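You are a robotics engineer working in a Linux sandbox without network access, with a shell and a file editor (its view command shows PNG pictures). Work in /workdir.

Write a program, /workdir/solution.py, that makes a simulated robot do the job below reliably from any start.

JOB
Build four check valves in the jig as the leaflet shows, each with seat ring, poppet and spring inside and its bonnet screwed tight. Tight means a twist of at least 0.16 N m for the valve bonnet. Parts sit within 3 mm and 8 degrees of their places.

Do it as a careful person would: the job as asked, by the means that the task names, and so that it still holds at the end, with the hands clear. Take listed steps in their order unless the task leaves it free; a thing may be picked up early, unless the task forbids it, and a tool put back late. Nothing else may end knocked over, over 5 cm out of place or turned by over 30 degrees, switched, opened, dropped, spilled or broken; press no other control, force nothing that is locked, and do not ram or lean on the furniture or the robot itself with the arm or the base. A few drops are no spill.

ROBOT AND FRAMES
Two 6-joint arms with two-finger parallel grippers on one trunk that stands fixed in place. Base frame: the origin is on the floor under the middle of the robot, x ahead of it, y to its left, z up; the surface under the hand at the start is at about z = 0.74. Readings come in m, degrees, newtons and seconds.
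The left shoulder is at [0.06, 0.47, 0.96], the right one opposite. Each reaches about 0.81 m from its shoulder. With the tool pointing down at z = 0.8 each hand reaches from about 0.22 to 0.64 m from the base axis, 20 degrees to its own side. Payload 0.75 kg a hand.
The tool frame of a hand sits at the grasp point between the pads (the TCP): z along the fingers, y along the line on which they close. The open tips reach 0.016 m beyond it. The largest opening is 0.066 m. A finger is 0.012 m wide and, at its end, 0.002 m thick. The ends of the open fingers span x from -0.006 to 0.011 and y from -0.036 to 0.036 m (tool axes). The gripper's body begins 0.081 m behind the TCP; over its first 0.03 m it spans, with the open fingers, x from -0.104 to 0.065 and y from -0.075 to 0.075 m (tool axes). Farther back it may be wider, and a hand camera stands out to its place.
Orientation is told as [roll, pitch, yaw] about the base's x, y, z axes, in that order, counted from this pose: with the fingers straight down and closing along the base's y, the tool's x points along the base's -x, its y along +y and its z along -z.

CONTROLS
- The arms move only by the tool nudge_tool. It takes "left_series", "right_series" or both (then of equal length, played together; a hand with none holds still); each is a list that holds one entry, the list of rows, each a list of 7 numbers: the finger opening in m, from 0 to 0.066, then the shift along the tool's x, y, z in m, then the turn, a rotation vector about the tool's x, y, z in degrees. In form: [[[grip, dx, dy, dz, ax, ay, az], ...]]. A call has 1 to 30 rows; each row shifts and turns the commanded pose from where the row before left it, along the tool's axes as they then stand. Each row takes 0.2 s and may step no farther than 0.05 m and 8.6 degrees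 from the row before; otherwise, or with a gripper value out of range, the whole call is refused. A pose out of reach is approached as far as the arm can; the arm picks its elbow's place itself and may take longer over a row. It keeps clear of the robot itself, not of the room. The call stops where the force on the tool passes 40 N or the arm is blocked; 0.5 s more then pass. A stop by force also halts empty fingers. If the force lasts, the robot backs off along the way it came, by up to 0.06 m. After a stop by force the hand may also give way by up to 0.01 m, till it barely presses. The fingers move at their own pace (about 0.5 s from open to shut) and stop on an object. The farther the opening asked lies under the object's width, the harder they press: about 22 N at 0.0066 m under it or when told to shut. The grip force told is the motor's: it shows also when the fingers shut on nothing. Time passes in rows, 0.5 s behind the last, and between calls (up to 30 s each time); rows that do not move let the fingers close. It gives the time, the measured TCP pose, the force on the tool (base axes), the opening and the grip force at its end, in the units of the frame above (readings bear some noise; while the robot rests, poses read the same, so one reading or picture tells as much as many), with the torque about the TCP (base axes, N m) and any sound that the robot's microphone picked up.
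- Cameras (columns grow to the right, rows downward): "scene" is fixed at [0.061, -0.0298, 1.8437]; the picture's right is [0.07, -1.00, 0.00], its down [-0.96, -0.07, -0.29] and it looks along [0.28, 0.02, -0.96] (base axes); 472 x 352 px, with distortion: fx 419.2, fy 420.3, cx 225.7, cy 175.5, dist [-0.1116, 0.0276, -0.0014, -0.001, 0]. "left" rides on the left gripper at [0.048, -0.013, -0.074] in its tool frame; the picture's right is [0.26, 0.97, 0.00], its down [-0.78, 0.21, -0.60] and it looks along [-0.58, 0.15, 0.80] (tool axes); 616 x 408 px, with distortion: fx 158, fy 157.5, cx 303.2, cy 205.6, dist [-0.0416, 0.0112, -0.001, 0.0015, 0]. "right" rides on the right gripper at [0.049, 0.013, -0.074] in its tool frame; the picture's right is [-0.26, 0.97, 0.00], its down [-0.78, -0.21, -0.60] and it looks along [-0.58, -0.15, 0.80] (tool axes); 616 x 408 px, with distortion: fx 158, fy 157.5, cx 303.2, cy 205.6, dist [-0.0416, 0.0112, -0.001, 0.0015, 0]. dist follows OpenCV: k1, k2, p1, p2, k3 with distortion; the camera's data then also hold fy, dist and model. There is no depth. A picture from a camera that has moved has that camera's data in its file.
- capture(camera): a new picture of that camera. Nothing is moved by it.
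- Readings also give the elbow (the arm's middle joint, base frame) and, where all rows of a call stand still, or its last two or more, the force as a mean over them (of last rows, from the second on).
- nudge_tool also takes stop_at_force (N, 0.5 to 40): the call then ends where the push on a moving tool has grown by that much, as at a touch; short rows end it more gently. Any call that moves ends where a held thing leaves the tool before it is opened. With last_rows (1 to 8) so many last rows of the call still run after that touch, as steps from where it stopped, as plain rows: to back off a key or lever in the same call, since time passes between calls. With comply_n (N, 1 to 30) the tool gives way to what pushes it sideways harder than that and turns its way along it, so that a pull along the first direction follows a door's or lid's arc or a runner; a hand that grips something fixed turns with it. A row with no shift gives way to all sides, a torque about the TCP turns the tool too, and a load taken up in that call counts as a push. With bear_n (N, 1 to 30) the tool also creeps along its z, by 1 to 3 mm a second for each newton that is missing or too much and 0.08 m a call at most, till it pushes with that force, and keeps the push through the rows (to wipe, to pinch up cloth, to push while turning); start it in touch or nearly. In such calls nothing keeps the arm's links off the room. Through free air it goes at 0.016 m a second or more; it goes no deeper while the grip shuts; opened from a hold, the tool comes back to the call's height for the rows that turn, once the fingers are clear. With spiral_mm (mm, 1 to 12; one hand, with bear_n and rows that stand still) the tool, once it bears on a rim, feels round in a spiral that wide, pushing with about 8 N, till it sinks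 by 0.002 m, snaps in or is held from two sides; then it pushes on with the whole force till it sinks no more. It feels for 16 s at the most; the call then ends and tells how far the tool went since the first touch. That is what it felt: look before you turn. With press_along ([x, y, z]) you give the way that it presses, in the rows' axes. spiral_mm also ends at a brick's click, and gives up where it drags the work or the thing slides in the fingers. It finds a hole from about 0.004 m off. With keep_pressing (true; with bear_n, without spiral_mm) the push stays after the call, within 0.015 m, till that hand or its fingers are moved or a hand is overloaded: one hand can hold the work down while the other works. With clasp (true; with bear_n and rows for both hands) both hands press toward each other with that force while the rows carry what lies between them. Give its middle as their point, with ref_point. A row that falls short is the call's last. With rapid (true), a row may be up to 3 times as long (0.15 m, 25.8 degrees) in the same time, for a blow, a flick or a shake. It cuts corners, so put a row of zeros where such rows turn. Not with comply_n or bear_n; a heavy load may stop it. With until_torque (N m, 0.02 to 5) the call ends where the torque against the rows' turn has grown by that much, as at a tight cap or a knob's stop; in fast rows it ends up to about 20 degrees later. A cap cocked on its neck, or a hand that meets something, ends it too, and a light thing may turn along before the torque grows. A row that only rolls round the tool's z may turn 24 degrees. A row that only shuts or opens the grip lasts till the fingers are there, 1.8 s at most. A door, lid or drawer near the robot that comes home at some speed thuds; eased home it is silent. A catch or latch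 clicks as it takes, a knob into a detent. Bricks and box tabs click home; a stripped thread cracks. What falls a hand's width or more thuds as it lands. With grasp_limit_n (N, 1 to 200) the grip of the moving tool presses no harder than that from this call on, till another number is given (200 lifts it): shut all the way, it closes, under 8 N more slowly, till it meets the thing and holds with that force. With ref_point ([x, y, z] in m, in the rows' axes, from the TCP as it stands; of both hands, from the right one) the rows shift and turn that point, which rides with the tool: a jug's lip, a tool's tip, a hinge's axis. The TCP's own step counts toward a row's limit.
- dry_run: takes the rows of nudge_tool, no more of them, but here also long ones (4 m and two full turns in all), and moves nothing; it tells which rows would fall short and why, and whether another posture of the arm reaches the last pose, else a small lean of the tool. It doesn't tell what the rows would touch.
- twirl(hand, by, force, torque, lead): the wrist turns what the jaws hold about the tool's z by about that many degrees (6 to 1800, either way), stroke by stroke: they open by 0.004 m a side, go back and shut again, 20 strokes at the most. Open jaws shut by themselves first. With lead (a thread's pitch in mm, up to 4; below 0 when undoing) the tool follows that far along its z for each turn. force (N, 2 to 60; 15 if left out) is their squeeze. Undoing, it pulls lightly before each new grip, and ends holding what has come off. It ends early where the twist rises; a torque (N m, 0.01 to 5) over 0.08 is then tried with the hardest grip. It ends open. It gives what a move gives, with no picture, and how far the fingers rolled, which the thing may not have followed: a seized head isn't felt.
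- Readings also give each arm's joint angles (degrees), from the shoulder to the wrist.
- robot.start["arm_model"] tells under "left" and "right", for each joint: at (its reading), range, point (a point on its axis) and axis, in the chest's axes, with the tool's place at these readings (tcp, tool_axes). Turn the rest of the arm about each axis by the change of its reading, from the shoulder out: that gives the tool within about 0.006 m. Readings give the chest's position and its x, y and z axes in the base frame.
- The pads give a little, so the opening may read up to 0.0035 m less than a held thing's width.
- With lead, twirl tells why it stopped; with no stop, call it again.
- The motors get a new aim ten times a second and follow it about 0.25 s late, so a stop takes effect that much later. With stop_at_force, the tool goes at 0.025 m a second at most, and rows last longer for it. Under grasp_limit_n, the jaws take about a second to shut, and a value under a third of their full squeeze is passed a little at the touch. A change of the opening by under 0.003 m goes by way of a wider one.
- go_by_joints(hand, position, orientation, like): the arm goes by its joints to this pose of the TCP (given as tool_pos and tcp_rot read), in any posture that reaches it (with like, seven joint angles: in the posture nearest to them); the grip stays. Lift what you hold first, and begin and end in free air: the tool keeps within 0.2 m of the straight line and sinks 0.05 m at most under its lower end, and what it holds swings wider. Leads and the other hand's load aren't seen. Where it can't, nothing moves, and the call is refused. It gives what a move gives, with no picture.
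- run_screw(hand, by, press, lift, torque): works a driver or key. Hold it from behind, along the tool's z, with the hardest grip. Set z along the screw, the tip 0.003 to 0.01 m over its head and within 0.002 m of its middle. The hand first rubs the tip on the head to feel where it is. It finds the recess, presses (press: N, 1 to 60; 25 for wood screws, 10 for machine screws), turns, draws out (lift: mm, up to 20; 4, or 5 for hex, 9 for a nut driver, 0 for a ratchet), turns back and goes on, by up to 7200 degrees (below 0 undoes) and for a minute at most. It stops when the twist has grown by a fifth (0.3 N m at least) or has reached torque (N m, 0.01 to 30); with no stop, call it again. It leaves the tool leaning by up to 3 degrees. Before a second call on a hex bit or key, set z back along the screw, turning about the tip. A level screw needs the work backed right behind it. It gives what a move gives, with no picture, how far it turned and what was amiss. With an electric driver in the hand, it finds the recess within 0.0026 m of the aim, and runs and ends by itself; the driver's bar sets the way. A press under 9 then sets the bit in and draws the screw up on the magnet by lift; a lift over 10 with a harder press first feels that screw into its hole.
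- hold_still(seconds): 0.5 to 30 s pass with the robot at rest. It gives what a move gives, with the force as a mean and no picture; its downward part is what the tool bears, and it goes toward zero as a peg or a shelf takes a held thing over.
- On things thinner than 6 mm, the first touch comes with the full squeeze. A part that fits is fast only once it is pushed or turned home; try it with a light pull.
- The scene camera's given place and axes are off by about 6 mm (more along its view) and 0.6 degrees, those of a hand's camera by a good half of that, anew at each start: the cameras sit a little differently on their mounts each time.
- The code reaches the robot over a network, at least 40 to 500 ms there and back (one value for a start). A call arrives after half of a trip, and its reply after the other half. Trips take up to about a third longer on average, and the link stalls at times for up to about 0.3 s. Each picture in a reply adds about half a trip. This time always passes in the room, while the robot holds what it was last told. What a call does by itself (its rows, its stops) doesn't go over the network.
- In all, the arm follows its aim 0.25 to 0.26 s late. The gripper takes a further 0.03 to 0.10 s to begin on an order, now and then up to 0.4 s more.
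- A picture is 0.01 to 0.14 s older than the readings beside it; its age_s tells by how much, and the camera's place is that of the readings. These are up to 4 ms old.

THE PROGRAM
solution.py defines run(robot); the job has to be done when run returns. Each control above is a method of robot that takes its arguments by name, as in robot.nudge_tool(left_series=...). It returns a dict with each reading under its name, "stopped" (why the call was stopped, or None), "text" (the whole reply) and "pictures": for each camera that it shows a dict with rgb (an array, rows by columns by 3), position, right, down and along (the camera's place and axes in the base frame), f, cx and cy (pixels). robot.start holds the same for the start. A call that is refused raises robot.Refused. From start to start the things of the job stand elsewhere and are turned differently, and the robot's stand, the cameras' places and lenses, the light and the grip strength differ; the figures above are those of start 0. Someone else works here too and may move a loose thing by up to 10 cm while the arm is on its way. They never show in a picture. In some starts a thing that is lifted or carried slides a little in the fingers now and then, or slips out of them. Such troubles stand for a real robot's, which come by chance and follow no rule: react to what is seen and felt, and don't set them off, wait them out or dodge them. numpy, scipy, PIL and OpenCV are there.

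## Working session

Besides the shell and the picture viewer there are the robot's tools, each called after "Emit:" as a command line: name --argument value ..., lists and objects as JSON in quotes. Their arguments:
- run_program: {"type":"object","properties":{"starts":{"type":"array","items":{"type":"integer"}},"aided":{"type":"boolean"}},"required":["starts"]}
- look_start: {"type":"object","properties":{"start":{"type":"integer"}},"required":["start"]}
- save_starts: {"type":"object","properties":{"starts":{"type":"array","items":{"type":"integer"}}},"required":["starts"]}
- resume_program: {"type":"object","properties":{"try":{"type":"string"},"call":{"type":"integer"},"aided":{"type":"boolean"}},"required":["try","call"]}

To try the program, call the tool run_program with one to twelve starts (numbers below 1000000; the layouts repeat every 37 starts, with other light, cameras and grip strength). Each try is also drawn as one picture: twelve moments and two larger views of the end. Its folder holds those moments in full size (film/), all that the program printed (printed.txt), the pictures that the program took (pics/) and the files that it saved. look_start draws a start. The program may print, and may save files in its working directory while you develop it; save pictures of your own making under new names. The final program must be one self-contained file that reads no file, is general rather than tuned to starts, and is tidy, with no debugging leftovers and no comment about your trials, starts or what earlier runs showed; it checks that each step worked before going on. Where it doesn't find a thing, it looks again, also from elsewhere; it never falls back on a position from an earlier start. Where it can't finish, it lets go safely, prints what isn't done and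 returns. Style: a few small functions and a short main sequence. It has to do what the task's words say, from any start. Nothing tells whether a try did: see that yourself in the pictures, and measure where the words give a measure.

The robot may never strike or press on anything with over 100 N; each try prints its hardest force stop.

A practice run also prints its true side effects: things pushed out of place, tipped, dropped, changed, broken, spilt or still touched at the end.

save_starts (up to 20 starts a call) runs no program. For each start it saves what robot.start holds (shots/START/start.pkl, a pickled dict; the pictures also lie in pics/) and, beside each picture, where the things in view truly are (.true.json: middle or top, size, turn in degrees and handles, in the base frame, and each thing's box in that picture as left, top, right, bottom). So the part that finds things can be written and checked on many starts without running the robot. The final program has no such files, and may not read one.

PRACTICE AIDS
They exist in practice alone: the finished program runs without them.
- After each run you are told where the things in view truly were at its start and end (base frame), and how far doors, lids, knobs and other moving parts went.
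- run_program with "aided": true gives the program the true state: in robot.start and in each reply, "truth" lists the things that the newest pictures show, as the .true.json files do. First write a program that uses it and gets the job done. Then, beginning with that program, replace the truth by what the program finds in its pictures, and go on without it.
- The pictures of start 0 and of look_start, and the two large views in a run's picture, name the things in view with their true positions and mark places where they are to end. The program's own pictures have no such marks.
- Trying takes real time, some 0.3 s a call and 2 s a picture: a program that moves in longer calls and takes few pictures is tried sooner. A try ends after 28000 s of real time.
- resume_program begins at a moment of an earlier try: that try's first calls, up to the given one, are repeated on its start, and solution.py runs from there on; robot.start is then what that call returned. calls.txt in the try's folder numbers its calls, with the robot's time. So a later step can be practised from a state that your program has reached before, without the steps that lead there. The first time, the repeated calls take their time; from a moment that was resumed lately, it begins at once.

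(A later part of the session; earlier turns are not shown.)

```bash
cd /workdir && ls && ls src && wc -l src/* && cat mk.sh && cat src/a_geometry.py src/b_view.py
```

```text
armdev.py
base.py
devlib.py
devlib_old.py
e1.py
e10.py
e11.py
e12.py
e13.py
e2.py
e3.py
e4.py
e5.py
e6.py
e7.py
e8.py
e9.py
ed.py
fitbox.py
kin.py
lay12.pkl
lib.py
logwrap.py
logwrap_old.py
mk.sh
o1.txt
o2.txt
pics
plot.py
runs
shots
show.py
solution.py
src
src_old
st015.txt
start0
state.py
sv12.pkl
t1.pkl
t1.py
t10.py
t11.py
t12.py
t13.py
t14.py
t15.py
t16.py
t17.py
t18.py
t19.py
t2.pkl
t2.py
t20.pkl
t20.py
t21.py
t22.py
t23.py
t24.py
t25.py
t26.py
t27.py
t28.py
t29.py
t3.py
t30.py
t31.py
t32.py
t33.py
t34.py
t35.py
t36.py
t37.py
t4.pkl
t4.py
t40.py
t41.py
t42.py
t43.py
t44.py
t45.py
t46.py
t47.py
t48.py
t49.py
t5.py
t6.py
t7.py
t8.py
t9.py
up.py
v
vis.py
a_geometry.py
b_view.py
c_hand.py
d_calibrate.py
e_parts.py
f_bench.py
g_steps.py
   93 src/a_geometry.py
  123 src/b_view.py
  157 src/c_hand.py
  137 src/d_calibrate.py
  151 src/e_parts.py
  144 src/f_bench.py
  373 src/g_steps.py
 1178 total
#!/bin/bash
# mk.sh [run step]: development build, optionally resuming at a step of an earlier run
cd /workdir; cat src/[a-y]_*.py > solution.py
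if [ -n "$1" ]; then python - "$1" "$2" <<'P'
import sys,pickle,base64
L=pickle.load(open(sys.argv[1]+'/log.pkl','rb'))
c=[r['note'] for n,k,r in L if n=='note' and r['note'][:2]==('checkpoint',sys.argv[2])][-1]
open('solution.py','a').write('\nSTATE=%r\nSKIP=%r\nBASE=%d\n'%(base64.b64encode(c[3]).decode(),c[1],c[2])); print('resume at call',c[2])
P
fi
[ -n "$EXP" ] && cat $EXP >> solution.py
cat logwrap.py >> solution.py
import itertools

import cv2
import numpy as np
from scipy.spatial.transform import Rotation

MM = 1e-3
UP = np.array([0.0, 0.0, 1.0])
TABLE = 0.74
SHOULDER = {"left": np.array([0.06, 0.47, 0.96]), "right": np.array([0.06, -0.47, 0.96])}
UPPER_ARM, ELBOW_BEND, FOREARM, WRIST = np.hypot(0.06, 0.3), np.arctan2(0.06, 0.3), 0.3, 0.1994
FINGERS_DOWN = np.diag([-1.0, 1.0, -1.0])


class Stuck(Exception):
    """A step that could not be done."""


class Mishap(Exception):
    """Something went otherwise than planned, so the step is begun again."""


class Stopped(Mishap):
    """The robot ended a move early."""


# ---------------------------------------------------------------- geometry

def frame(position=(0, 0, 0), turn=(0, 0, 0)):
    """A 4 x 4 pose from a position and a rotation vector."""
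    pose = np.eye(4)
    pose[:3, :3], pose[:3, 3] = cv2.Rodrigues(np.array(turn, float))[0], position
    return pose


def vector(pose):
    return np.r_[pose[:3, 3], Rotation.from_matrix(pose[:3, :3]).as_rotvec()]


def at(pose, points):
    return np.asarray(points) @ pose[:3, :3].T + pose[:3, 3]


inv = np.linalg.inv
norm = np.linalg.norm


def unit(v):
    return v / np.maximum(norm(v, axis=-1, keepdims=True), 1e-12)


def between(a, b, metres, degrees, least=1):
    """Poses from a (left out) to b in even steps no longer than given."""
    d = vector(inv(a) @ b)
    n = int(max(least, np.ceil(norm(d[:3]) / metres), np.ceil(np.degrees(norm(d[3:])) / degrees)))
    return [a @ frame(d[:3] * k / n, d[3:] * k / n) for k in range(1, n + 1)]


def leaning(position, lean, heading):
    """A tool pose with level closing line whose fingers lean out towards heading (degrees)."""
    pose = frame(position)
    pose[:3, :3] = Rotation.from_euler("yz", [-lean, heading], degrees=True).as_matrix() @ FINGERS_DOWN
    return pose


def forward(side, joints):
    pose = frame(SHOULDER[side])
    for angle, axis, link in zip(joints, (2, 1, 1, 2, 1, 2), ([0, 0, 0], [0, 0, 0], [0.06, 0, 0.3],
                                                              [0, 0, FOREARM], [0, 0, 0], [0, 0, 0])):
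        pose = pose @ frame(link, np.eye(3)[axis] * angle)
    return pose @ frame([0, 0, WRIST])


def inverse(side, pose):
    """The six joint angles, elbow up, that bring the tool to a pose."""
    wrist = pose[:3, 3] - WRIST * pose[:3, 2] - SHOULDER[side]
    out, span, waist = np.hypot(*wrist[:2]), norm(wrist), np.arctan2(wrist[1], wrist[0])
    upper = np.arctan2(out, wrist[2]) - np.arccos(
        np.clip((UPPER_ARM ** 2 + span ** 2 - FOREARM ** 2) / (2 * UPPER_ARM * span), -1, 1))
    fore = np.arctan2(out - UPPER_ARM * np.sin(upper), wrist[2] - UPPER_ARM * np.cos(upper))
    rest = Rotation.from_euler("ZY", [waist, fore]).inv() * Rotation.from_matrix(pose[:3, :3])
    return np.r_[waist, upper - ELBOW_BEND, fore - upper + ELBOW_BEND, rest.as_euler("ZYZ")]


def least_squares(errors, x, spread, prior=0, scale=None, rounds=3):
    """Gauss-Newton with a normal prior; errors beyond scale count less. Gives x and its information."""
    for _ in range(rounds):
        e = errors(x)
        slope = np.array([(errors(x + d) - e) / 1e-6 for d in np.eye(len(x)) * 1e-6])
        weighted = slope if scale is None else slope / (1 + (e / scale) ** 2)
        information = weighted @ slope.T + np.diag(np.power(spread, -2.0))
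        x = x - np.linalg.solve(information, weighted @ e + (x - prior) / np.square(spread))
    return x, information


# ---------------------------------------------------------------- pictures and edge models

class View:
    """A hand camera's picture, the camera's pose, and the pixels that show nothing useful."""

    def __init__(self, picture, pose):
        self.rgb, self.pose = picture["rgb"].astype(np.float32), pose
        self.focal = np.array([picture["f"], picture["fy"]])
        self.centre = np.array([picture["cx"], picture["cy"]])
        self.lens = np.array(picture["dist"], float)
        self.hidden = np.zeros(self.rgb.shape[:2], np.uint8)

    def pixel(self, points, pose=None):
        """Where points show that are given in the world, or in a frame with this pose in the camera's."""
        p = at(inv(self.pose) if pose is None else pose, points)
        x, y = np.moveaxis(np.clip(p[..., :2] / np.maximum(p[..., 2:], MM), -3, 3), -1, 0)
        (k1, k2, p1, p2), r = self.lens[:4], x * x + y * y
        bend = 1 + k1 * r + k2 * r * r
        return self.centre + self.focal * np.stack([x * bend + 2 * p1 * x * y + p2 * (r + 2 * x * x),
                                                    y * bend + 2 * p2 * x * y + p1 * (r + 2 * y * y)], -1)

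    def shows(self, pixels):
        i = np.round(pixels).astype(int)
        inside = np.clip(i, 3, np.array(self.hidden.shape[::-1]) - 4)
        return (i == inside).all(-1) & (self.hidden[inside[..., 1], inside[..., 0]] == 0)

    def hide(self, points, pose=None, margin=2):
        hull = cv2.convexHull(np.round(self.pixel(points, pose)).astype(np.int32))
        cv2.fillConvexPoly(self.hidden, hull, 1)
        cv2.polylines(self.hidden, [hull], True, 1, 2 * margin + 1)

    def normals(self, edges, pose):
        """The pixels of edge points and the outward direction across the edge at each."""
        pixels = self.pixel(edges[:, :3], pose)
        along = unit(self.pixel(edges[:, :3] + 1e-4 * edges[:, 3:6], pose) - pixels)
        outward = self.pixel(edges[:, :3] + 1e-4 * edges[:, 6:9], pose) - pixels
        across = np.c_[along[:, 1], -along[:, 0]]
        return pixels, across * np.where((outward * across).sum(1) < 0, -1, 1)[:, None]


def sample(image, pixels):
    pixels = pixels.astype(np.float32)
    return cv2.remap(image, pixels[..., 0], pixels[..., 1], cv2.INTER_CUBIC, borderMode=cv2.BORDER_REPLICATE)


def steps_across(image, pixels, across, reach):
    """Offsets up to reach pixels along each direction, and the image's rise (or change of colour) there.

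    Steps are placed in linear light, where blur does not shift them, and sized in grey levels."""
    offsets = np.arange(-reach - 1, reach + 1.1, 0.5)
    light = sample(image ** 2.2, pixels[:, None] + across[:, None] * offsets[:, None])
    level = np.maximum(light.mean(1, keepdims=True), 20 ** 2.2)
    rise = (light[:, 2:] - light[:, :-2]) / (2.2 * level ** (1.2 / 2.2))
    return offsets[1:-1], rise if image.ndim == 2 else norm(rise, axis=2)


def nearest_step(offsets, strength):
    """For each line the offset and strength of the strongest step, near ones preferred."""
    before, here, after = strength[:, :-2], strength[:, 1:-1], strength[:, 2:]
    peaks = here * (here >= before) * (here >= after)
    k = np.arange(len(here)), np.argmax(peaks * np.exp(-(offsets[1:-1] / offsets[-2]) ** 2), 1)
    fine = (before[k] - after[k]) / np.minimum(before[k] - 2 * here[k] + after[k], -1e-6)
    return offsets[1:-1][k[1]] + np.clip(fine / 4, -0.25, 0.25), peaks[k]


def line(a, b, outward, count):
    """Edge points (place, direction, outward side) on a straight edge given in mm."""
    a, b = np.array(a) * MM, np.array(b) * MM
    return np.c_[np.linspace(a, b, count), np.tile(np.r_[unit(b - a), outward], (count, 1))]


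class Shape:
    """A solid of round (48-sided) and six-sided pieces; each is a loop of (radius, height) in mm."""

    def __init__(self, *pieces):
        self.edges = np.vstack([self.edges_of(sides, np.array(loop) * MM) for sides, loop in pieces])
        self.points = self.edges[:, :3]
        self.sections = []
        for sides, loop in pieces:
            section = np.zeros((260, 160), np.uint8)
            cv2.fillPoly(section, [np.round(np.array(loop) * 64).astype(np.int32)], 1, shift=4)
            self.sections.append((sides, cv2.erode(section, np.ones((3, 3))) > 0))

    @staticmethod
    def edges_of(sides, loop):
        """Rows of place, direction, the two faces' normals and kind (0 smooth, 1 ridge, 2 groove)."""
        angle = np.arange(sides) * 2 * np.pi / sides
        out, round_ = np.c_[np.cos(angle), np.sin(angle), 0 * angle], np.c_[-np.sin(angle), np.cos(angle), 0 * angle]
        half, run = np.tan(np.pi / sides), np.roll(loop, -1, 0) - loop
        faces = [dz * out - dr * UP for dr, dz in unit(run)]
        rows = []
        for j, (r, z) in enumerate(loop):
            ridge = run[j - 1, 0] * run[j, 1] > run[j - 1, 1] * run[j, 0]
            for f in (np.linspace(-0.8, 0.8, 8) if sides == 6 else [0]) if r else []:
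                rows.append(np.c_[r * (out + f * half * round_) + z * UP, round_, faces[j - 1], faces[j],
                                  np.full(sides, 1 if ridge else 2)])
            count = int(run[j, 1] / (1.3 * MM))
            for f in (np.arange(count) + 0.5) / max(count, 1):
                corner, (r1, z1) = out + half * round_, loop[j] + f * run[j]
                rows.append(np.c_[r1 * corner + z1 * UP, unit(run[j, 0] * corner + run[j, 1] * UP), faces[j],
                                  np.roll(faces[j], -1, 0), np.full(sides, sides == 6)])
        return np.vstack(rows)

    def blocks(self, points, direction):
        """Which rays from these points along these directions run into the solid."""
        p = points[:, None] + unit(direction)[:, None] * (np.arange(1, 60, 1.3) * MM)[:, None]
        x, y, row = np.abs(p[..., 0]), np.abs(p[..., 1]), np.clip(p[..., 2] * 4000 + 0.5, -1, 259).astype(int)
        hit = np.zeros(len(points), bool)
        for sides, section in self.sections:
            radius = np.maximum(x, 0.5 * x + 0.866 * y) if sides == 6 else np.hypot(x, y)
            hit |= (section[row, np.minimum(radius * 4000 + 0.5, 159).astype(int)] & (p[..., 2] > 0)).any(1)
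        return hit

    def seen_from(self, eye):
        """The edges in sight (place, direction, outward side), and which of them lie on the outline."""
        e = self.edges
        first, second = (((eye - e[:, :3]) * e[:, k:k + 3]).sum(1) > 0 for k in (6, 9))
        keep = np.where(first ^ second, e[:, 12] < 2, first & (e[:, 12] > 0))
        keep[keep] = ~self.blocks(e[keep, :3], eye - e[keep, :3])
        e, rim = e[keep], (first ^ second)[keep]
        return np.c_[e[:, :6], e[:, 6:9] + e[:, 9:12]], rim & ~self.blocks(e[:, :3], e[:, :3] - eye)
```

```bash
cd /workdir && cat src/c_hand.py src/d_calibrate.py
```

```text
# ---------------------------------------------------------------- the arms

OPEN = 0.066
FINGER_EDGES = np.vstack([line((-2, 0.4, 13), (-23.4, 6.3, -46), (-1, 0, 0), 30),
                          line((0, 0.1, 16), (7, 0.1, 16), (0, 0, 1), 6),
                          line((9.2, 3.9, 13), (18, 22.2, -30), (1, 1, 0), 26),
                          line((8.6, 4.9, -32), (10.3, 5.8, -41), (-1, 0, 0), 5),
                          line((11, 7.2, -54.8), (17, 7.2, -54.8), (0, 0, 1), 6)])
FINGER_BLOCKS = np.array([[(-1, 0, 16), (8.5, 0, 16), (-1, 2.6, 16), (8.6, 2.6, 16),
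                           (-25, 6.5, -50), (-25, 30, -50), (20, 6, -42), (20.5, 27.5, -42)],
                          [(20, 6, -41), (20, 31, -41), (28, 7, -48), (28, 34, -48),
                           (-26, 7, -53), (-20, 8, -80), (30, 7, -75), (30, 45, -75)]]) * MM
TIP = np.array([5.5, 0, 16]) * MM
JOINT_FRICTION = np.radians([0.16, 1.35, 0.35, 0.1, 0.11, 0.1])
JOINT_SAG = np.radians([0, -1.45, -0.4, 0, 0, 0])
JOINT_SLACK = np.radians([0.05, 0.1, 0.2, 0.25, 0.25, 0.3])


def both_fingers(points, opening):
    """Rows that start with a point on one finger, for both fingers at this opening."""
    moved = points + np.eye(points.shape[-1])[1] * opening / 2
    return np.concatenate([moved, moved * np.resize([1, -1, 1], points.shape[-1])])


class Hand:
    """One arm. Its poses are true ones: the readings corrected by what its camera has seen."""

    def __init__(self, robot, side):
        self.robot, self.side, self.sign = robot, side, 1 if side == "left" else -1
        self.reading, self.grip = robot.start, OPEN
        self.aim = self.read_pose()
        self.told_mount = inv(self.aim) @ self.camera_pose(robot.start["pictures"][side])
        self.mount = frame([0.049, -0.013 * self.sign, -0.074])
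        self.mount[:3, :3] = self.told_mount[:3, :3]
        self.bend, self.offset = np.zeros(9), np.eye(4)
        self.load, self.origin, self.adrift = None, None, False
        self.sag, self.posture = JOINT_SAG, self.read("joint angles").tolist()

    @staticmethod
    def camera_pose(picture):
        pose = frame(picture["position"])
        pose[:3, :3] = Rotation.from_matrix(np.c_[picture["right"], picture["down"], picture["along"]]).as_matrix()
        return pose

    def read(self, name):
        return np.array(self.reading[f"{self.side}_{name}"])

    def read_pose(self):
        pose = frame(self.read("tool_pos"))
        pose[:3, :3] = Rotation.from_euler("xyz", self.read("tcp_rot"), degrees=True).as_matrix() @ FINGERS_DOWN
        return pose

    def model(self, joints, bend):
        """The tool's pose at these joint readings, given the joints' offsets and the shoulder's."""
        return self.offset @ frame(bend[6:]) @ forward(self.side, joints + bend[:6])

    def joints_for(self, pose):
        return inverse(self.side, frame(-self.bend[6:]) @ inv(self.offset) @ pose) - self.bend[:6]

    def reaches(self, pose, spare=1.0):
        """Whether the arm gets there with its elbow and wrist well bent; plans keep some room to spare."""
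        if norm(pose[:3, 3] - WRIST * pose[:3, 2] - SHOULDER[self.side] - self.bend[6:]) > 0.596 - 0.008 * spare:
            return False
        joints = np.degrees(self.joints_for(pose))
        return (joints[1] < 68.5 - 2 * spare and abs(joints[3]) < 120 - 25 * spare
                and 8 + 7 * spare < joints[4] < 112 - 12 * spare and abs(joints[5]) < 165 - 10 * spare)

    @property
    def joints(self):
        return inverse(self.side, self.read_pose())

    @property
    def pose(self):
        return self.model(self.joints, self.bend)

    def look(self):
        picture = self.robot.capture(camera=self.side)["pictures"][self.side]
        joints = inverse(self.side, self.camera_pose(picture) @ inv(self.told_mount))
        view = View(picture, self.model(joints, self.bend) @ self.mount)
        view.joints, view.opening = joints, float(self.read("gripper_width"))
        self.hide_fingers(view)
        return view

    def hide_fingers(self, view):
        view.hidden[:] = 0
        view.hidden[340:] = 1
        for block in both_fingers(FINGER_BLOCKS, view.opening):
            view.hide(block, inv(self.mount))

    def send(self, aims, rests=0, **options):
        """Step the commanded pose through these aims, then rest for some rows."""
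        rows = []
        for aim in aims:
            for pose in between(self.aim, aim, 0.048, 8.4):
                step = vector(inv(self.aim) @ pose)
                shift, turn = step[:3].round(4), np.degrees(step[3:]).round(2)
                rows.append([self.grip, *shift.tolist(), *turn.tolist()])
                self.aim = self.aim @ frame(shift, np.radians(turn))
        rows += [[self.grip, 0, 0, 0, 0, 0, 0]] * rests
        for k in range(0, len(rows), 30):
            self.reading = self.robot.nudge_tool(**{f"{self.side}_series": [rows[k:k + 30]]}, **options)
            if self.reading["stopped"]:
                self.aim, self.adrift = self.read_pose(), True
                raise Stopped(self.reading["stopped"])

    def jump(self, pose):
        """Go by the joints through free air, which also tells the commanded pose exactly."""
        self.sag, self.adrift = JOINT_SAG, False
        self.aim = forward(self.side, self.joints_for(pose) + self.sag)
        angles = Rotation.from_matrix(self.aim[:3, :3] @ FINGERS_DOWN).as_euler("xyz", degrees=True)
        try:
            self.reading = self.robot.go_by_joints(hand=self.side, position=self.aim[:3, 3].tolist(),
                                                   orientation=angles.tolist(), like=self.posture)
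        except self.robot.Refused:
            self.aim = forward(self.side, self.joints + self.sag)

    def rise(self, height):
        """Go straight up. After a stop only plain steps are safe, until a jump has told the commanded pose anew."""
        if self.adrift:
            self.send(between(self.aim, frame(max(height, 0.06) * UP) @ self.aim, 0.012, 6))
            self.jump(self.pose)
        else:
            self.steer([self.joints_for(pose) for pose in between(self.pose, frame(height * UP) @ self.pose, 0.008, 6)])

    def steer(self, way, learn=0.5, rests=0, **options):
        """Go through these joint angles; a joint that is to move is led by what its friction holds it back."""
        joints, sliding, aims = self.joints, 0, []
        for wanted in way:
            joints, sliding = wanted, np.clip(sliding + (wanted - joints) / JOINT_SLACK, -1, 1)
            aims.append(forward(self.side, joints + self.sag + sliding * JOINT_FRICTION))
        self.send(between(self.aim, aims[0], 0.048, 8.4, 4) + aims[1:], rests, **options)
        if np.abs(joints - self.joints).max() > np.radians(12):
            self.aim, self.adrift = self.read_pose(), True
            raise Mishap(f"the {self.side} arm did not get where it was sent")
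        self.sag = JOINT_SAG + np.clip(self.sag - JOINT_SAG + learn * np.clip(joints - self.joints, -0.02, 0.02), -0.03, 0.03)

    def move(self, *goals, pace=0.02, **options):
        """Go straight from goal to goal."""
        if not all(self.reaches(goal, 0) for goal in goals):
            raise Mishap(f"the way is out of the {self.side} arm's reach")
        poses = [pose for a, b in zip((self.pose, *goals), goals) for pose in between(a, b, pace, 6)]
        self.steer([self.joints_for(pose) for pose in poses], **options)

    def settle(self, goal, level=0.7 * MM, height=1.5 * MM, tries=8):
        """Move until the fingertips are that near to where the goal puts them."""
        for _ in range(tries):
            self.move(goal, learn=0.3)
            miss = at(self.pose, TIP) - at(goal, TIP)
            if norm(miss[:2]) < level and abs(miss[2]) < height:
                return True
        return False

    def set_grip(self, opening, **options):
        self.grip = float(opening)
        self.send([], 3, **options)


# ---------------------------------------------------------------- the jig, and calibration by it

PLATE = TABLE + 12 * MM
NEST = Shape((6, [(25.05, 0), (25.05, 10.4), (16.55, 10.4), (16.55, 0)]))
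NESTS = np.outer([-1.5, -0.5, 0.5, 1.5], [64 * MM, 0, 0])
PLATE_EDGES = np.vstack([line((-128, 49.1 * s, 0), (128, 49.1 * s, 0), (0, -s, 0), 45) for s in (-1, 1)]
                        + [line((133.8 * s, -45, 0), (133.8 * s, 45, 0), (-s, 0, 0), 16) for s in (-1, 1)])


def follow(view, image, edges_at, pose_of, spread, reaches, least):
    """Fit x so that edges, placed in the camera's frame by pose_of(x), lie on rises of the image.

    Gives x, its information and the share of the edge points that found their rise."""
    x = np.zeros(len(spread))
    for reach in reaches:
        edges = edges_at(pose_of(x))
        if len(edges) < 20:
            return x, np.diag(np.power(spread, -2.0)), 0
        pixels, across = view.normals(edges, pose_of(x))
        offset, rise = nearest_step(*steps_across(image, pixels, across, reach))
        weight, found = np.clip(rise / least - 0.5, 0, 1) * 3 / reach, pixels + across * offset[:, None]

        def errors(y):
            return weight * ((view.pixel(edges[:, :3], pose_of(y)) - found) * across).sum(1)
        x, information = least_squares(errors, x, spread, scale=0.6)
    return x, information, np.mean((weight > 0) & (np.abs(errors(x)) < 0.6 * weight))


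def calibrate_mount(hand, views):
    """Find where the camera sits on the gripper from the outline of the open, dark fingers."""
    edges, mount = both_fingers(FINGER_EDGES, views[0].opening), hand.mount
    brightest = np.max([view.rgb.max(2) for view in views], 0)
    x, _, share = follow(views[0], np.sqrt(brightest), lambda pose: edges,
                         lambda x: inv(frame(x[:3]) @ mount @ frame(turn=x[3:])),
                         [4 * MM] * 3 + [0.006] * 3, (14, 10, 6, 4, 2, 2), 0.7)
    hand.mount = frame(x[:3]) @ mount @ frame(turn=x[3:])
    return share


def jig_edges(view, pose):
    """The edges between the dark nests, the bright plate and the table that this view shows."""
    eye, edges = inv(pose)[:3, 3], [PLATE_EDGES]
    for nest in NESTS:
        seen, outline = NEST.seen_from(eye - nest)
        edges.append(seen[outline] + np.r_[nest, np.zeros(6)])
    edges = np.vstack(edges)
    return edges[view.shows(view.pixel(edges[:, :3], pose)) & (at(pose, edges[:, :3])[:, 2] > 0.02)]


def track_jig(view, pose, reaches=(4, 2, 1.5), spread=(3 * MM, 0.01)):
    """The jig's pose in the camera's frame, refined from a guess, with information and share found."""
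    x, information, share = follow(view, view.rgb[..., 0], lambda p: jig_edges(view, p),
                                   lambda x: frame(x[:3], x[3:]) @ pose, np.repeat(spread, 3), reaches, 12)
    return frame(x[:3], x[3:]) @ pose, information, share


def find_jig(view):
    """Look for four dark rings in a row; give the jig's pose in the camera's frame, or None."""
    grid = np.stack(np.meshgrid(np.arange(0.33, 0.7, 2 * MM), np.arange(-0.36, 0.32, 2 * MM), PLATE + 5 * MM), -1)[:, :, 0]
    radius = np.hypot(*np.mgrid[-17:18, -17:18]) * 2
    likeness = cv2.matchTemplate(sample(view.rgb[..., 0], view.pixel(grid)),
                                 np.float32(np.abs(radius - 22) > 6.5), cv2.TM_CCOEFF_NORMED)
    peaks = (likeness == cv2.dilate(likeness, np.ones((15, 15)))) & (likeness > 0.3)
    rings, score, best = grid[17:-17, 17:-17][peaks], likeness[peaks], (0, None)
    for a in rings:
        for b in rings[(np.abs(rings - a - [0, 0.192, 0]) < 0.04).all(1)]:
            gaps = norm(np.linspace(a, b, 4)[:, None] - rings, axis=2)
            if gaps.min(1).max() < 7 * MM:
                best = max(best, (score[gaps.argmin(1)].sum(), rings[gaps.argmin(1)]), key=lambda c: c[0])
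    if best[1] is None:
        return None
    guess = inv(view.pose) @ frame(np.r_[best[1].mean(0)[:2], PLATE], [0, 0, np.pi / 2])
    x, _ = least_squares(lambda x: (view.pixel(NESTS + 5 * MM * UP, frame(x[:3], x[3:]) @ guess)
                                    - view.pixel(best[1])).ravel(), np.zeros(6), [0.02] * 3 + [0.07] * 3)
    pose, _, share = track_jig(view, frame(x[:3], x[3:]) @ guess, (8, 8, 5, 3, 2, 1.5), (0.02, 0.1))
    return pose if share > 0.6 else None


def bearing(hand, point):
    """The direction from a hand's shoulder to a point, in degrees."""
    dx, dy = (point - SHOULDER[hand.side])[:2]
    return np.degrees(np.arctan2(dy, dx))


def tips_at(point, lean, heading):
    return leaning(point, lean, heading) @ frame(-TIP)


def fit_arms(sightings, jig):
    """Fit each arm's bends, and the jig's place, to where the cameras saw the jig."""
    hands = list(dict.fromkeys(hand for hand, *_ in sightings))

    def jig_pose(x):
        return frame([x[0], x[1], PLATE], x[2] * UP)

    def errors(x):
        bends = dict(zip(hands, x[3:].reshape(-1, 9)))
        return np.concatenate([weight @ vector(inv(hand.model(joints, bends[hand]) @ hand.mount) @ jig_pose(x) @ inv(seen))
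                               for hand, joints, seen, weight in sightings])
    x, _ = least_squares(errors, np.r_[jig[:2, 3], vector(jig)[5], np.concatenate([h.bend for h in hands])],
                         np.r_[1e3, 1e3, 1e3, np.tile([0.02, 0.02, 0.03, 0.05, 0.05, 0.05, 2 * MM, 2 * MM, 3 * MM], len(hands))],
                         scale=3)
    for hand, bend in zip(hands, x[3:].reshape(-1, 9)):
        hand.bend = bend
    return jig_pose(x)


def sighting(hand, view, guess, reaches=(8, 5, 3, 2, 1.5)):
    seen, information, share = track_jig(view, guess, reaches, (8 * MM, 0.03))
    spread = inv(information) + np.diag(np.repeat([0.7 * MM, 0.004], 3)) ** 2
    return [(hand, view.joints, seen, np.linalg.cholesky(inv(spread)).T)] if share > 0.55 else []


def calibrate(hand, sightings):
    """Find the jig with this hand's camera and view it from several postures. Gives the jig's pose."""
    s, views = hand.sign, []
    for x, y, lean in ((0.42, 0.07, 35), (0.47, 0.12, 40), (0.38, 0.02, 30), (0.4, 0.16, 45)):
        hand.move(tips_at([x, y * s, 0.93], lean, -25 * s), rests=1)
        views.append(hand.look())
        seen = find_jig(views[-1])
        if seen is not None:
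            break
    else:
        raise Stuck("the jig is not to be seen")
    sightings += sighting(hand, views[-1], seen)
    jig = fit_arms(sightings, views[-1].pose @ seen)
    for back, side, height, lean, heading in ((0.05, 0.06, 0.15, 30, -45), (0.02, 0.1, 0.14, 32, -75), (0.04, 0.05, 0.12, 35, -15),
                                              (0.15, 0.2, 0.15, 45, -25), (0.06, 0.16, 0.13, 25, -40), (0.03, 0.07, 0.11, 30, -45)):
        hand.move(tips_at(jig[:3, 3] + [-back, side * s, height], lean, heading * s), rests=1)
        views.append(hand.look())
        sightings += sighting(hand, views[-1], inv(views[-1].pose) @ jig)
        jig = fit_arms(sightings, jig)
    if calibrate_mount(hand, views) < 0.5 or sum(h is hand for h, *_ in sightings) < 4:
        raise Stuck(f"the {hand.side} camera could not be calibrated")
    return fit_arms(sightings, jig)
```

```bash
cd /workdir && cat src/e_parts.py src/f_bench.py
```

```text
# ---------------------------------------------------------------- the parts, and finding them

def prism(radius, low, high, sides=24):
    """The corners of an upright prism given in mm; radius is the distance of its sides."""
    angle = (np.arange(2 * sides) + 0.5) * 2 * np.pi / sides
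    radius = radius / np.cos(np.pi / sides)
    return np.c_[radius * np.cos(angle), radius * np.sin(angle), np.repeat([low, high], sides)] * MM


class Kind:
    """A kind of part, with its shape and its look in its material's map. The measures are in mm:

    grip is how high and how wide it is gripped; heights are those of its foot over the nest's floor
    where it begins to go in, where it is let go, and where it then rests."""

    def __init__(self, name, material, grip, heights, shape, patches):
        self.name, self.material, self.shape, self.patches = name, material, shape, patches
        self.grip_height, self.grip_width, self.entry, self.release, self.seat = np.r_[grip, heights] * MM
        self.six_sided, self.opening = material == "brass", self.grip_width + 14 * MM
        self.radius, self.height = norm(shape.points[:, :2], axis=1).max(), shape.points[:, 2].max()


BODY = Kind("body", "brass", (21, 29.5), (10.4, 0, 0),
            Shape((6, [(16, 0), (16, 14), (0, 14), (0, 0)]),
                  (48, [(15, 14), (15, 26), (14.1, 27), (14.1, 38), (13.3, 40), (11.5, 40), (11.5, 14)])),
            [(1, prism(16, 0, 14, 6)), (1, prism(14.3, 14, 40)), (1.6, prism(11.5, 40, 40))])
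RING = Kind("seat ring", "white", (5.7, 20), (40, 36, 14),
            Shape((48, [(10.5, 0), (10.5, 6.8), (10, 7.3), (6.1, 7.3), (6.1, 0)])),
            [(0.2, prism(10.5, 0, 7)), (1, prism(10.5, 7, 7)), (-0.3, prism(6.1, 7, 7))])
POPPET = Kind("poppet", "steel", (16, 9), (40, 31, 22),
              Shape((48, [(9.25, 0), (10, 0.8), (10, 5.4), (4.6, 5.4), (4.6, 23.6), (3.5, 26), (0, 26), (0, 0)])),
              [(1, prism(10, 1, 5.4)), (1, prism(4.6, 5, 26))])
SPRING = Kind("spring", "dark", (13, 14.5), (48, 33, 28),
              Shape((48, [(7.75, 0), (7.75, 20), (5.6, 20), (5.6, 0)])),
              [(1, prism(7.75, 0, 20))])
BONNET = Kind("bonnet", "brass", (13, 34), (40, 31, 33),
              Shape((6, [(17, 0), (17, 22), (0, 22), (0, 0)]),
                    (48, [(15.2, 22), (15.2, 23.5), (13.4, 25.6), (7.3, 25.6), (7.3, 44), (6.9, 46), (4.1, 46), (4.1, 22)])),
              [(1, prism(17, 0, 22, 6)), (1, prism(7.3, 22, 46)), (0.3, prism(4.1, 46, 46))])
KINDS = BODY, RING, POPPET, SPRING, BONNET


def materials(view):
    """How much each pixel looks like each material, judged against the green of the table."""
    r, g, b = np.moveaxis(view.rgb + 1, 2, 0)
    table = (g > 1.12 * r) & (g > 0.95 * b) & (b > 0.9 * r) & (g > 50) & (view.hidden == 0)
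    green = np.median(view.rgb[table], 0) if table.sum() > 500 else np.float32([115, 150, 150])
    r, g, b = np.moveaxis((view.rgb + 1) / green, 2, 0)

    def ramp(value, low, high):
        return np.clip((value - low) / (high - low), 0, 1)
    brass, warm = ramp((r - b) / (r + b), 0.17, 0.35), (r - g) / (r + g)
    return {"brass": brass * (1 + 0.6 * ramp(warm, 0.24, 0.32)), "white": r * (1 - brass),
            "steel": ramp(warm, 0.01, 0.1) * ramp(g, 0.45, 0.65) * (1 - brass),
            "dark": ramp(np.maximum(r * 0.8, b), 0.85, 0.45)}


def table_grid(low, high, height):
    x, y = np.meshgrid(*(np.arange(a, b, 2 * MM) for a, b in zip(low, high)))
    return np.dstack([x, y, np.full_like(x, height)])


def peaks(likeness, least):
    return (likeness == cv2.dilate(likeness, np.ones((13, 13)))) & (likeness > least)


def match(view, image, kind, pose, reach):
    """Slide a part's look by up to reach pixels over its material's map. Gives the best likeness and pose."""
    outlines = [view.pixel(at(pose, corners)) for _, corners in kind.patches]
    corners = np.vstack(outlines)
    margin = 2 + 0.12 * np.ptp(corners, axis=0).min()
    low, high = np.int32(corners.min(0) - margin), np.int32(corners.max(0) + margin + 2)
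    if np.mean(view.shows(corners)) < 0.9:
        return 0, pose
    look = np.zeros((high - low)[::-1] * 3, np.float32)
    for (value, _), outline in zip(kind.patches, outlines):
        cv2.fillConvexPoly(look, cv2.convexHull(np.int32(((outline - low) * 3 + 1) * 16)), value, shift=4)
    look = cv2.GaussianBlur(look, (0, 0), 2)[1::3, 1::3]
    window = cv2.getRectSubPix(image, (high - low + 2 * reach).tolist(), ((low + high - 1) / 2).tolist())
    _, likeness, _, place = cv2.minMaxLoc(cv2.matchTemplate(window, look, cv2.TM_CCOEFF_NORMED))
    middle = pose[:3, 3] + kind.height / 2 * UP
    slope = (view.pixel(middle + np.eye(3)[:2] * MM) - view.pixel(middle)) / MM
    return likeness, frame(np.r_[np.linalg.solve(slope.T, np.subtract(place, reach)), 0]) @ pose


def detect(view, kinds=KINDS):
    """The upright parts that a view shows, best first, as (likeness, kind, pose)."""
    eye, maps, found = view.pose[:3, 3], materials(view), []
    far = 1.4 * (eye[2] - TABLE)
    for kind in kinds:
        grid = table_grid(np.maximum(eye[:2] - far, (0.2, -0.62)), np.minimum(eye[:2] + far, (0.83, 0.58)),
                          TABLE + kind.height / 2)
        radius, pixels = np.hypot(*np.mgrid[-17:18, -17:18]) * 2 * MM - kind.radius, view.pixel(grid)
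        inner, outer = radius < 0, np.abs(radius - 8 * MM) < 5 * MM
        contrast = cv2.filter2D(sample(maps["steel" if kind is RING else kind.material], pixels), -1,
                                inner / inner.sum() - outer / outer.sum())
        spots = peaks(contrast, 0.4) & view.shows(pixels) & (norm(grid[..., :2] - eye[:2], axis=2) < far)
        for spot, strength in zip(grid[spots], contrast[spots]):
            reach = int(kind.height / 3 * view.focal[0] / norm(spot - eye)) + 2
            pose = match(view, maps[kind.material], kind, frame(np.r_[spot[:2], TABLE + 2 * MM]), reach)[1]
            likeness, pose = max((match(view, maps[kind.material], kind, pose @ frame(turn=yaw * UP), 2)
                                  for yaw in np.radians(range(0, 60 if kind.six_sided else 1, 10))), key=first)
            found.append((likeness + 0.17 * (kind is RING) + min(0, strength - 0.6), kind, pose))
    return apart([f for f in found if f[0] > 0.7])


def first(row):
    return row[0]


def apart(found):
    """Of things found at one place, keep the likeliest."""
    kept = []
    for row in sorted(found, key=first, reverse=True):
        if all(norm(row[2][:2, 3] - other[2][:2, 3]) > 24 * MM for other in kept):
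            kept.append(row)
    return kept


def track(view, kind, pose, spread, covers=(), reaches=(3, 2, 1.5)):
    """Refine a part's pose by those of its edges that the covers (shape, pose) leave in sight.

    spread is its doubt in its own axes (mm, degrees). Gives the pose and the share of edges found."""
    middle = frame(kind.grip_height * UP)

    def placed(x):
        return pose @ middle @ frame(x[:3], x[3:]) @ inv(middle)

    def edges_at(seen):
        edges, outline = kind.shape.seen_from(inv(seen)[:3, 3])
        edges = edges[view.shows(view.pixel(edges[:, :3], seen)) & (outline | (kind is not SPRING))]
        for shape, place in covers:
            points = at(inv(place) @ view.pose @ seen, edges[:, :3])
            edges = edges[~shape.blocks(points, at(inv(place), view.pose[:3, 3]) - points)]
        return edges
    x, _, share = follow(view, view.rgb, edges_at, lambda x: inv(view.pose) @ placed(x),
                         0.3 * np.r_[np.multiply(spread[:3], MM), np.radians(spread[3:])] + 1e-6, reaches, 14)
    return placed(x), share


def best_shifted(view, kind, pose, shifts):
    """Of a pose shifted in these ways, the one whose edges fall on the strongest steps of colour."""
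    seen = inv(view.pose) @ pose
    edges, outline = kind.shape.seen_from(inv(seen)[:3, 3])
    edges = edges[outline | (kind is not SPRING)]
    across, pixels = view.normals(edges, seen)[1], view.pixel(at(pose, edges[:, :3]) + shifts[:, None])
    steps = norm(sample(view.rgb, pixels + 0.7 * across) - sample(view.rgb, pixels - 0.7 * across), axis=2)
    score = np.sum(np.minimum(steps / 50, 1) * view.shows(pixels), 1) / (view.shows(pixels).sum(1) + 5)
    return frame(shifts[np.argmax(score - 12 * norm(shifts, axis=1))]) @ pose


# ---------------------------------------------------------------- the bench, and ways across it

def walls(x0, y0, x1, y1):
    return [(x0, y0, x1, y0, 12, 2), (x0, y1, x1, y1, 12, 2), (x0, y0, x0, y1, 12, 2), (x1, y0, x1, y1, 12, 2)]


def box_points(x, y, z, step=16):
    axes = [np.linspace(a, b, 1 + int(np.ceil(abs(b - a) / step))) for a, b in (x, y, z)]
    return np.stack(np.meshgrid(*axes), -1).reshape(-1, 3) * MM


# Keep-out blocks round the jig (ahead, left; mm): two corners, top, rounding.
FIXTURES = MM * np.array(
    [(-50, -134, 50, 134, 12, 0), (0, -96, 0, 96, 22.5, 29), (-130, -900, 70, -443, 66, 0), (-160, 610, 90, 900, 60, 0)]
    + [(115 + 0.577 * z, y0, 320, y1, z + 10, 0) for z in range(0, 270, 15) for y0, y1 in ((-212, 212), (-950, -528), (555, 980))])
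FURNITURE = np.vstack([FIXTURES, MM * np.array(walls(-188, 173, 79, 353) + walls(-188, -343, 79, -163))])
FINGER_POINTS = np.vstack([np.linspace(FINGER_BLOCKS[0, :4], FINGER_BLOCKS[0, 4:], 8).reshape(-1, 3), FINGER_BLOCKS[1]])
GRIPPER_POINTS = np.vstack([box_points((-25, 25), (-75, 75), (-81, -115), 25), box_points((-108, -60), (-21, 21), (-90, -140), 30),
                            box_points((45, 72), (-23, 23), (-70, -95), 12), box_points((-35, 35), (-35, 35), (-130, -200), 40)])
LEANS, HEADINGS = range(10, 46, 5), np.arange(-130, 131, 5)


def yaw_of(pose):
    return np.degrees(np.arctan2(pose[1, 0], pose[0, 0]))


def heading_of(tool):
    return np.degrees(np.arctan2(-tool[0, 1], tool[1, 1]))


def sixth(degrees):
    """The least turn that a six-sided thing cannot tell from this one."""
    return (degrees + 30) % 60 - 30


def rest_pose(hand):
    return tips_at([0.33, 0.36 * hand.sign, 0.97], 0, -20 * hand.sign)


class Part:
    """A part and its pose: in the world, or in the tool's frame while it is a hand's load."""

    def __init__(self, kind, pose):
        self.kind, self.pose = kind, pose

    @property
    def grip_point(self):
        return at(self.pose, self.kind.grip_height * UP)


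class Bench:
    """What is known to stand where: the jig, the loose parts, and the parts in each nest."""

    def __init__(self, hands, jig):
        self.hands, self.jig, self.loose, self.valves = hands, jig, [], [[] for _ in NESTS]
        self.station = jig @ frame([0, 0, TABLE - PLATE], -np.pi / 2 * UP)
        self.nests = [jig @ frame(nest) for nest in NESTS]

    @property
    def parts(self):
        return self.loose + sum(self.valves, [])

    def blocks(self, but=()):
        rows = []
        for part in self.parts:
            if part not in but:
                x, y, z = at(inv(self.station), part.pose[:3, 3])
                rows.append((x, y, x, y, z + part.kind.height, part.kind.radius))
        return np.vstack([FURNITURE, *rows])

    def gaps(self, points, blocks):
        """How far each point lies beside each block, and how far over it."""
        p = at(inv(self.station), points)[:, None]
        beside = norm(np.maximum(np.maximum(blocks[:, :2] - p[..., :2], p[..., :2] - blocks[:, 2:4]), 0), axis=2)
        return beside - blocks[:, 5], p[..., 2] - blocks[:, 4]

    def room(self, points, blocks):
        """The least distance between these points and the blocks."""
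        return np.hypot(*np.maximum(self.gaps(points, blocks), 0)).min()

    def of_kind(self, kind):
        return [part for part in self.loose if part.kind is kind]

    def missing(self, kind):
        """How many parts of a kind are not known to be anywhere."""
        return len(NESTS) - sum(part.kind is kind for part in self.parts)

    def notice(self, found):
        """Take in the detected parts that are new; doubtful ones only while their kind is short."""
        for likeness, kind, pose in found:
            if (likeness > (0.72 if self.missing(kind) > 0 else 0.84) and self.room(pose[None, :3, 3], FIXTURES) > 2 * MM
                    and all(norm(part.pose[:2, 3] - pose[:2, 3]) > 20 * MM for part in self.loose)):
                self.loose.append(Part(kind, pose))

    def costs(self, hand, point, lean, opening, but):
        """For each heading, how awkward it is to have the fingertips at a point (infinite if impossible)."""
        costs, blocks = np.full(len(HEADINGS), np.inf), self.blocks(but)
        blocks = blocks[self.gaps(point[None], blocks)[0][0] < 0.22]
        fingers, ahead = both_fingers(FINGER_POINTS, opening), bearing(hand, point)
        for k in np.flatnonzero(np.abs(HEADINGS - ahead) < 80):
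            pose = tips_at(point, lean, HEADINGS[k])
            if hand.reaches(pose) and hand.reaches(frame(0.06 * UP) @ pose):
                room = min(1.5 * self.room(at(pose, fingers), blocks), self.room(at(pose, GRIPPER_POINTS), blocks))
                if room > 0.7 * MM:
                    costs[k] = (30 * MM / min(room, 30 * MM)) + ((HEADINGS[k] - ahead) / 50) ** 2
        return costs + max(0, 0.05 - hand.sign * point[1]) * 10

    def clear_way(self, hand, poses):
        """These poses at the heights where the hand and its load pass over everything, and what that way costs."""
        points, blocks = np.vstack([both_fingers(FINGER_POINTS[::3], max(hand.grip, 0.034)), GRIPPER_POINTS]), self.blocks()
        clear, ground = (14 * MM, 0) if hand.load else (30 * MM, 50 * MM)
        if hand.load:
            points = np.vstack([points, at(hand.load.pose, prism(hand.load.kind.radius / MM, 0, 0, 6))])
        blocks, heights = np.vstack([blocks, (-2, -2, 2, 2, ground, 0)]), []
        for pose in poses:
            beside, over = self.gaps(at(pose, points), blocks)
            heights.append(pose[2, 3] + clear - over[beside < 10 * MM].min())
        heights[0], heights[-1] = max(heights[0], poses[0][2, 3]), max(heights[-1], poses[-1][2, 3])
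        steps = np.arange(len(poses))
        heights = (heights - 20 * MM * np.maximum(np.abs(steps - steps[:, None]) - 1, 0)).max(1)
        way = [poses[0]] + [frame((height - pose[2, 3]) * UP) @ pose for height, pose in zip(heights, poses)]
        return np.sum(heights - TABLE) + 10 * sum(not hand.reaches(pose, 0.2) for pose in way[1:]), way[1:]

    def travel(self, hand, goal):
        """Go to a pose over everything else; a load is kept low, so that it cannot fall far."""
        for other in self.hands:
            if other is not hand and norm(other.pose[:3, 3] - rest_pose(other)[:3, 3]) > 0.04:
                self.go(other, rest_pose(other))
        self.go(hand, goal)

    def go(self, hand, goal):
        hand.offset = np.eye(4)
        start = hand.pose
        aside = unit(np.cross(goal[:3, 3] - start[:3, 3], UP))
        vias = [frame(aside * detour) @ pose for pose in between(start, goal, 1, 360, 4)[:3]
                for detour in ((0, -0.04, 0.04, -0.08, 0.08, -0.14, 0.14) if hand.load else (0, -0.12, 0.12))]
        _, way = min((self.clear_way(hand, [start] + between(start, via, 0.02, 6) + between(via, goal, 0.02, 6))
                      for via in vias if via[0, 3] > min(0.3, start[0, 3] - MM, goal[0, 3] - MM)), key=first)
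        stretch = 7 if hand.load else 20
        for k in range(0, len(way), stretch):
            hand.move(*way[k:k + stretch], pace=0.015 if hand.load else 0.03)
        hand.move(goal, rests=1)
```

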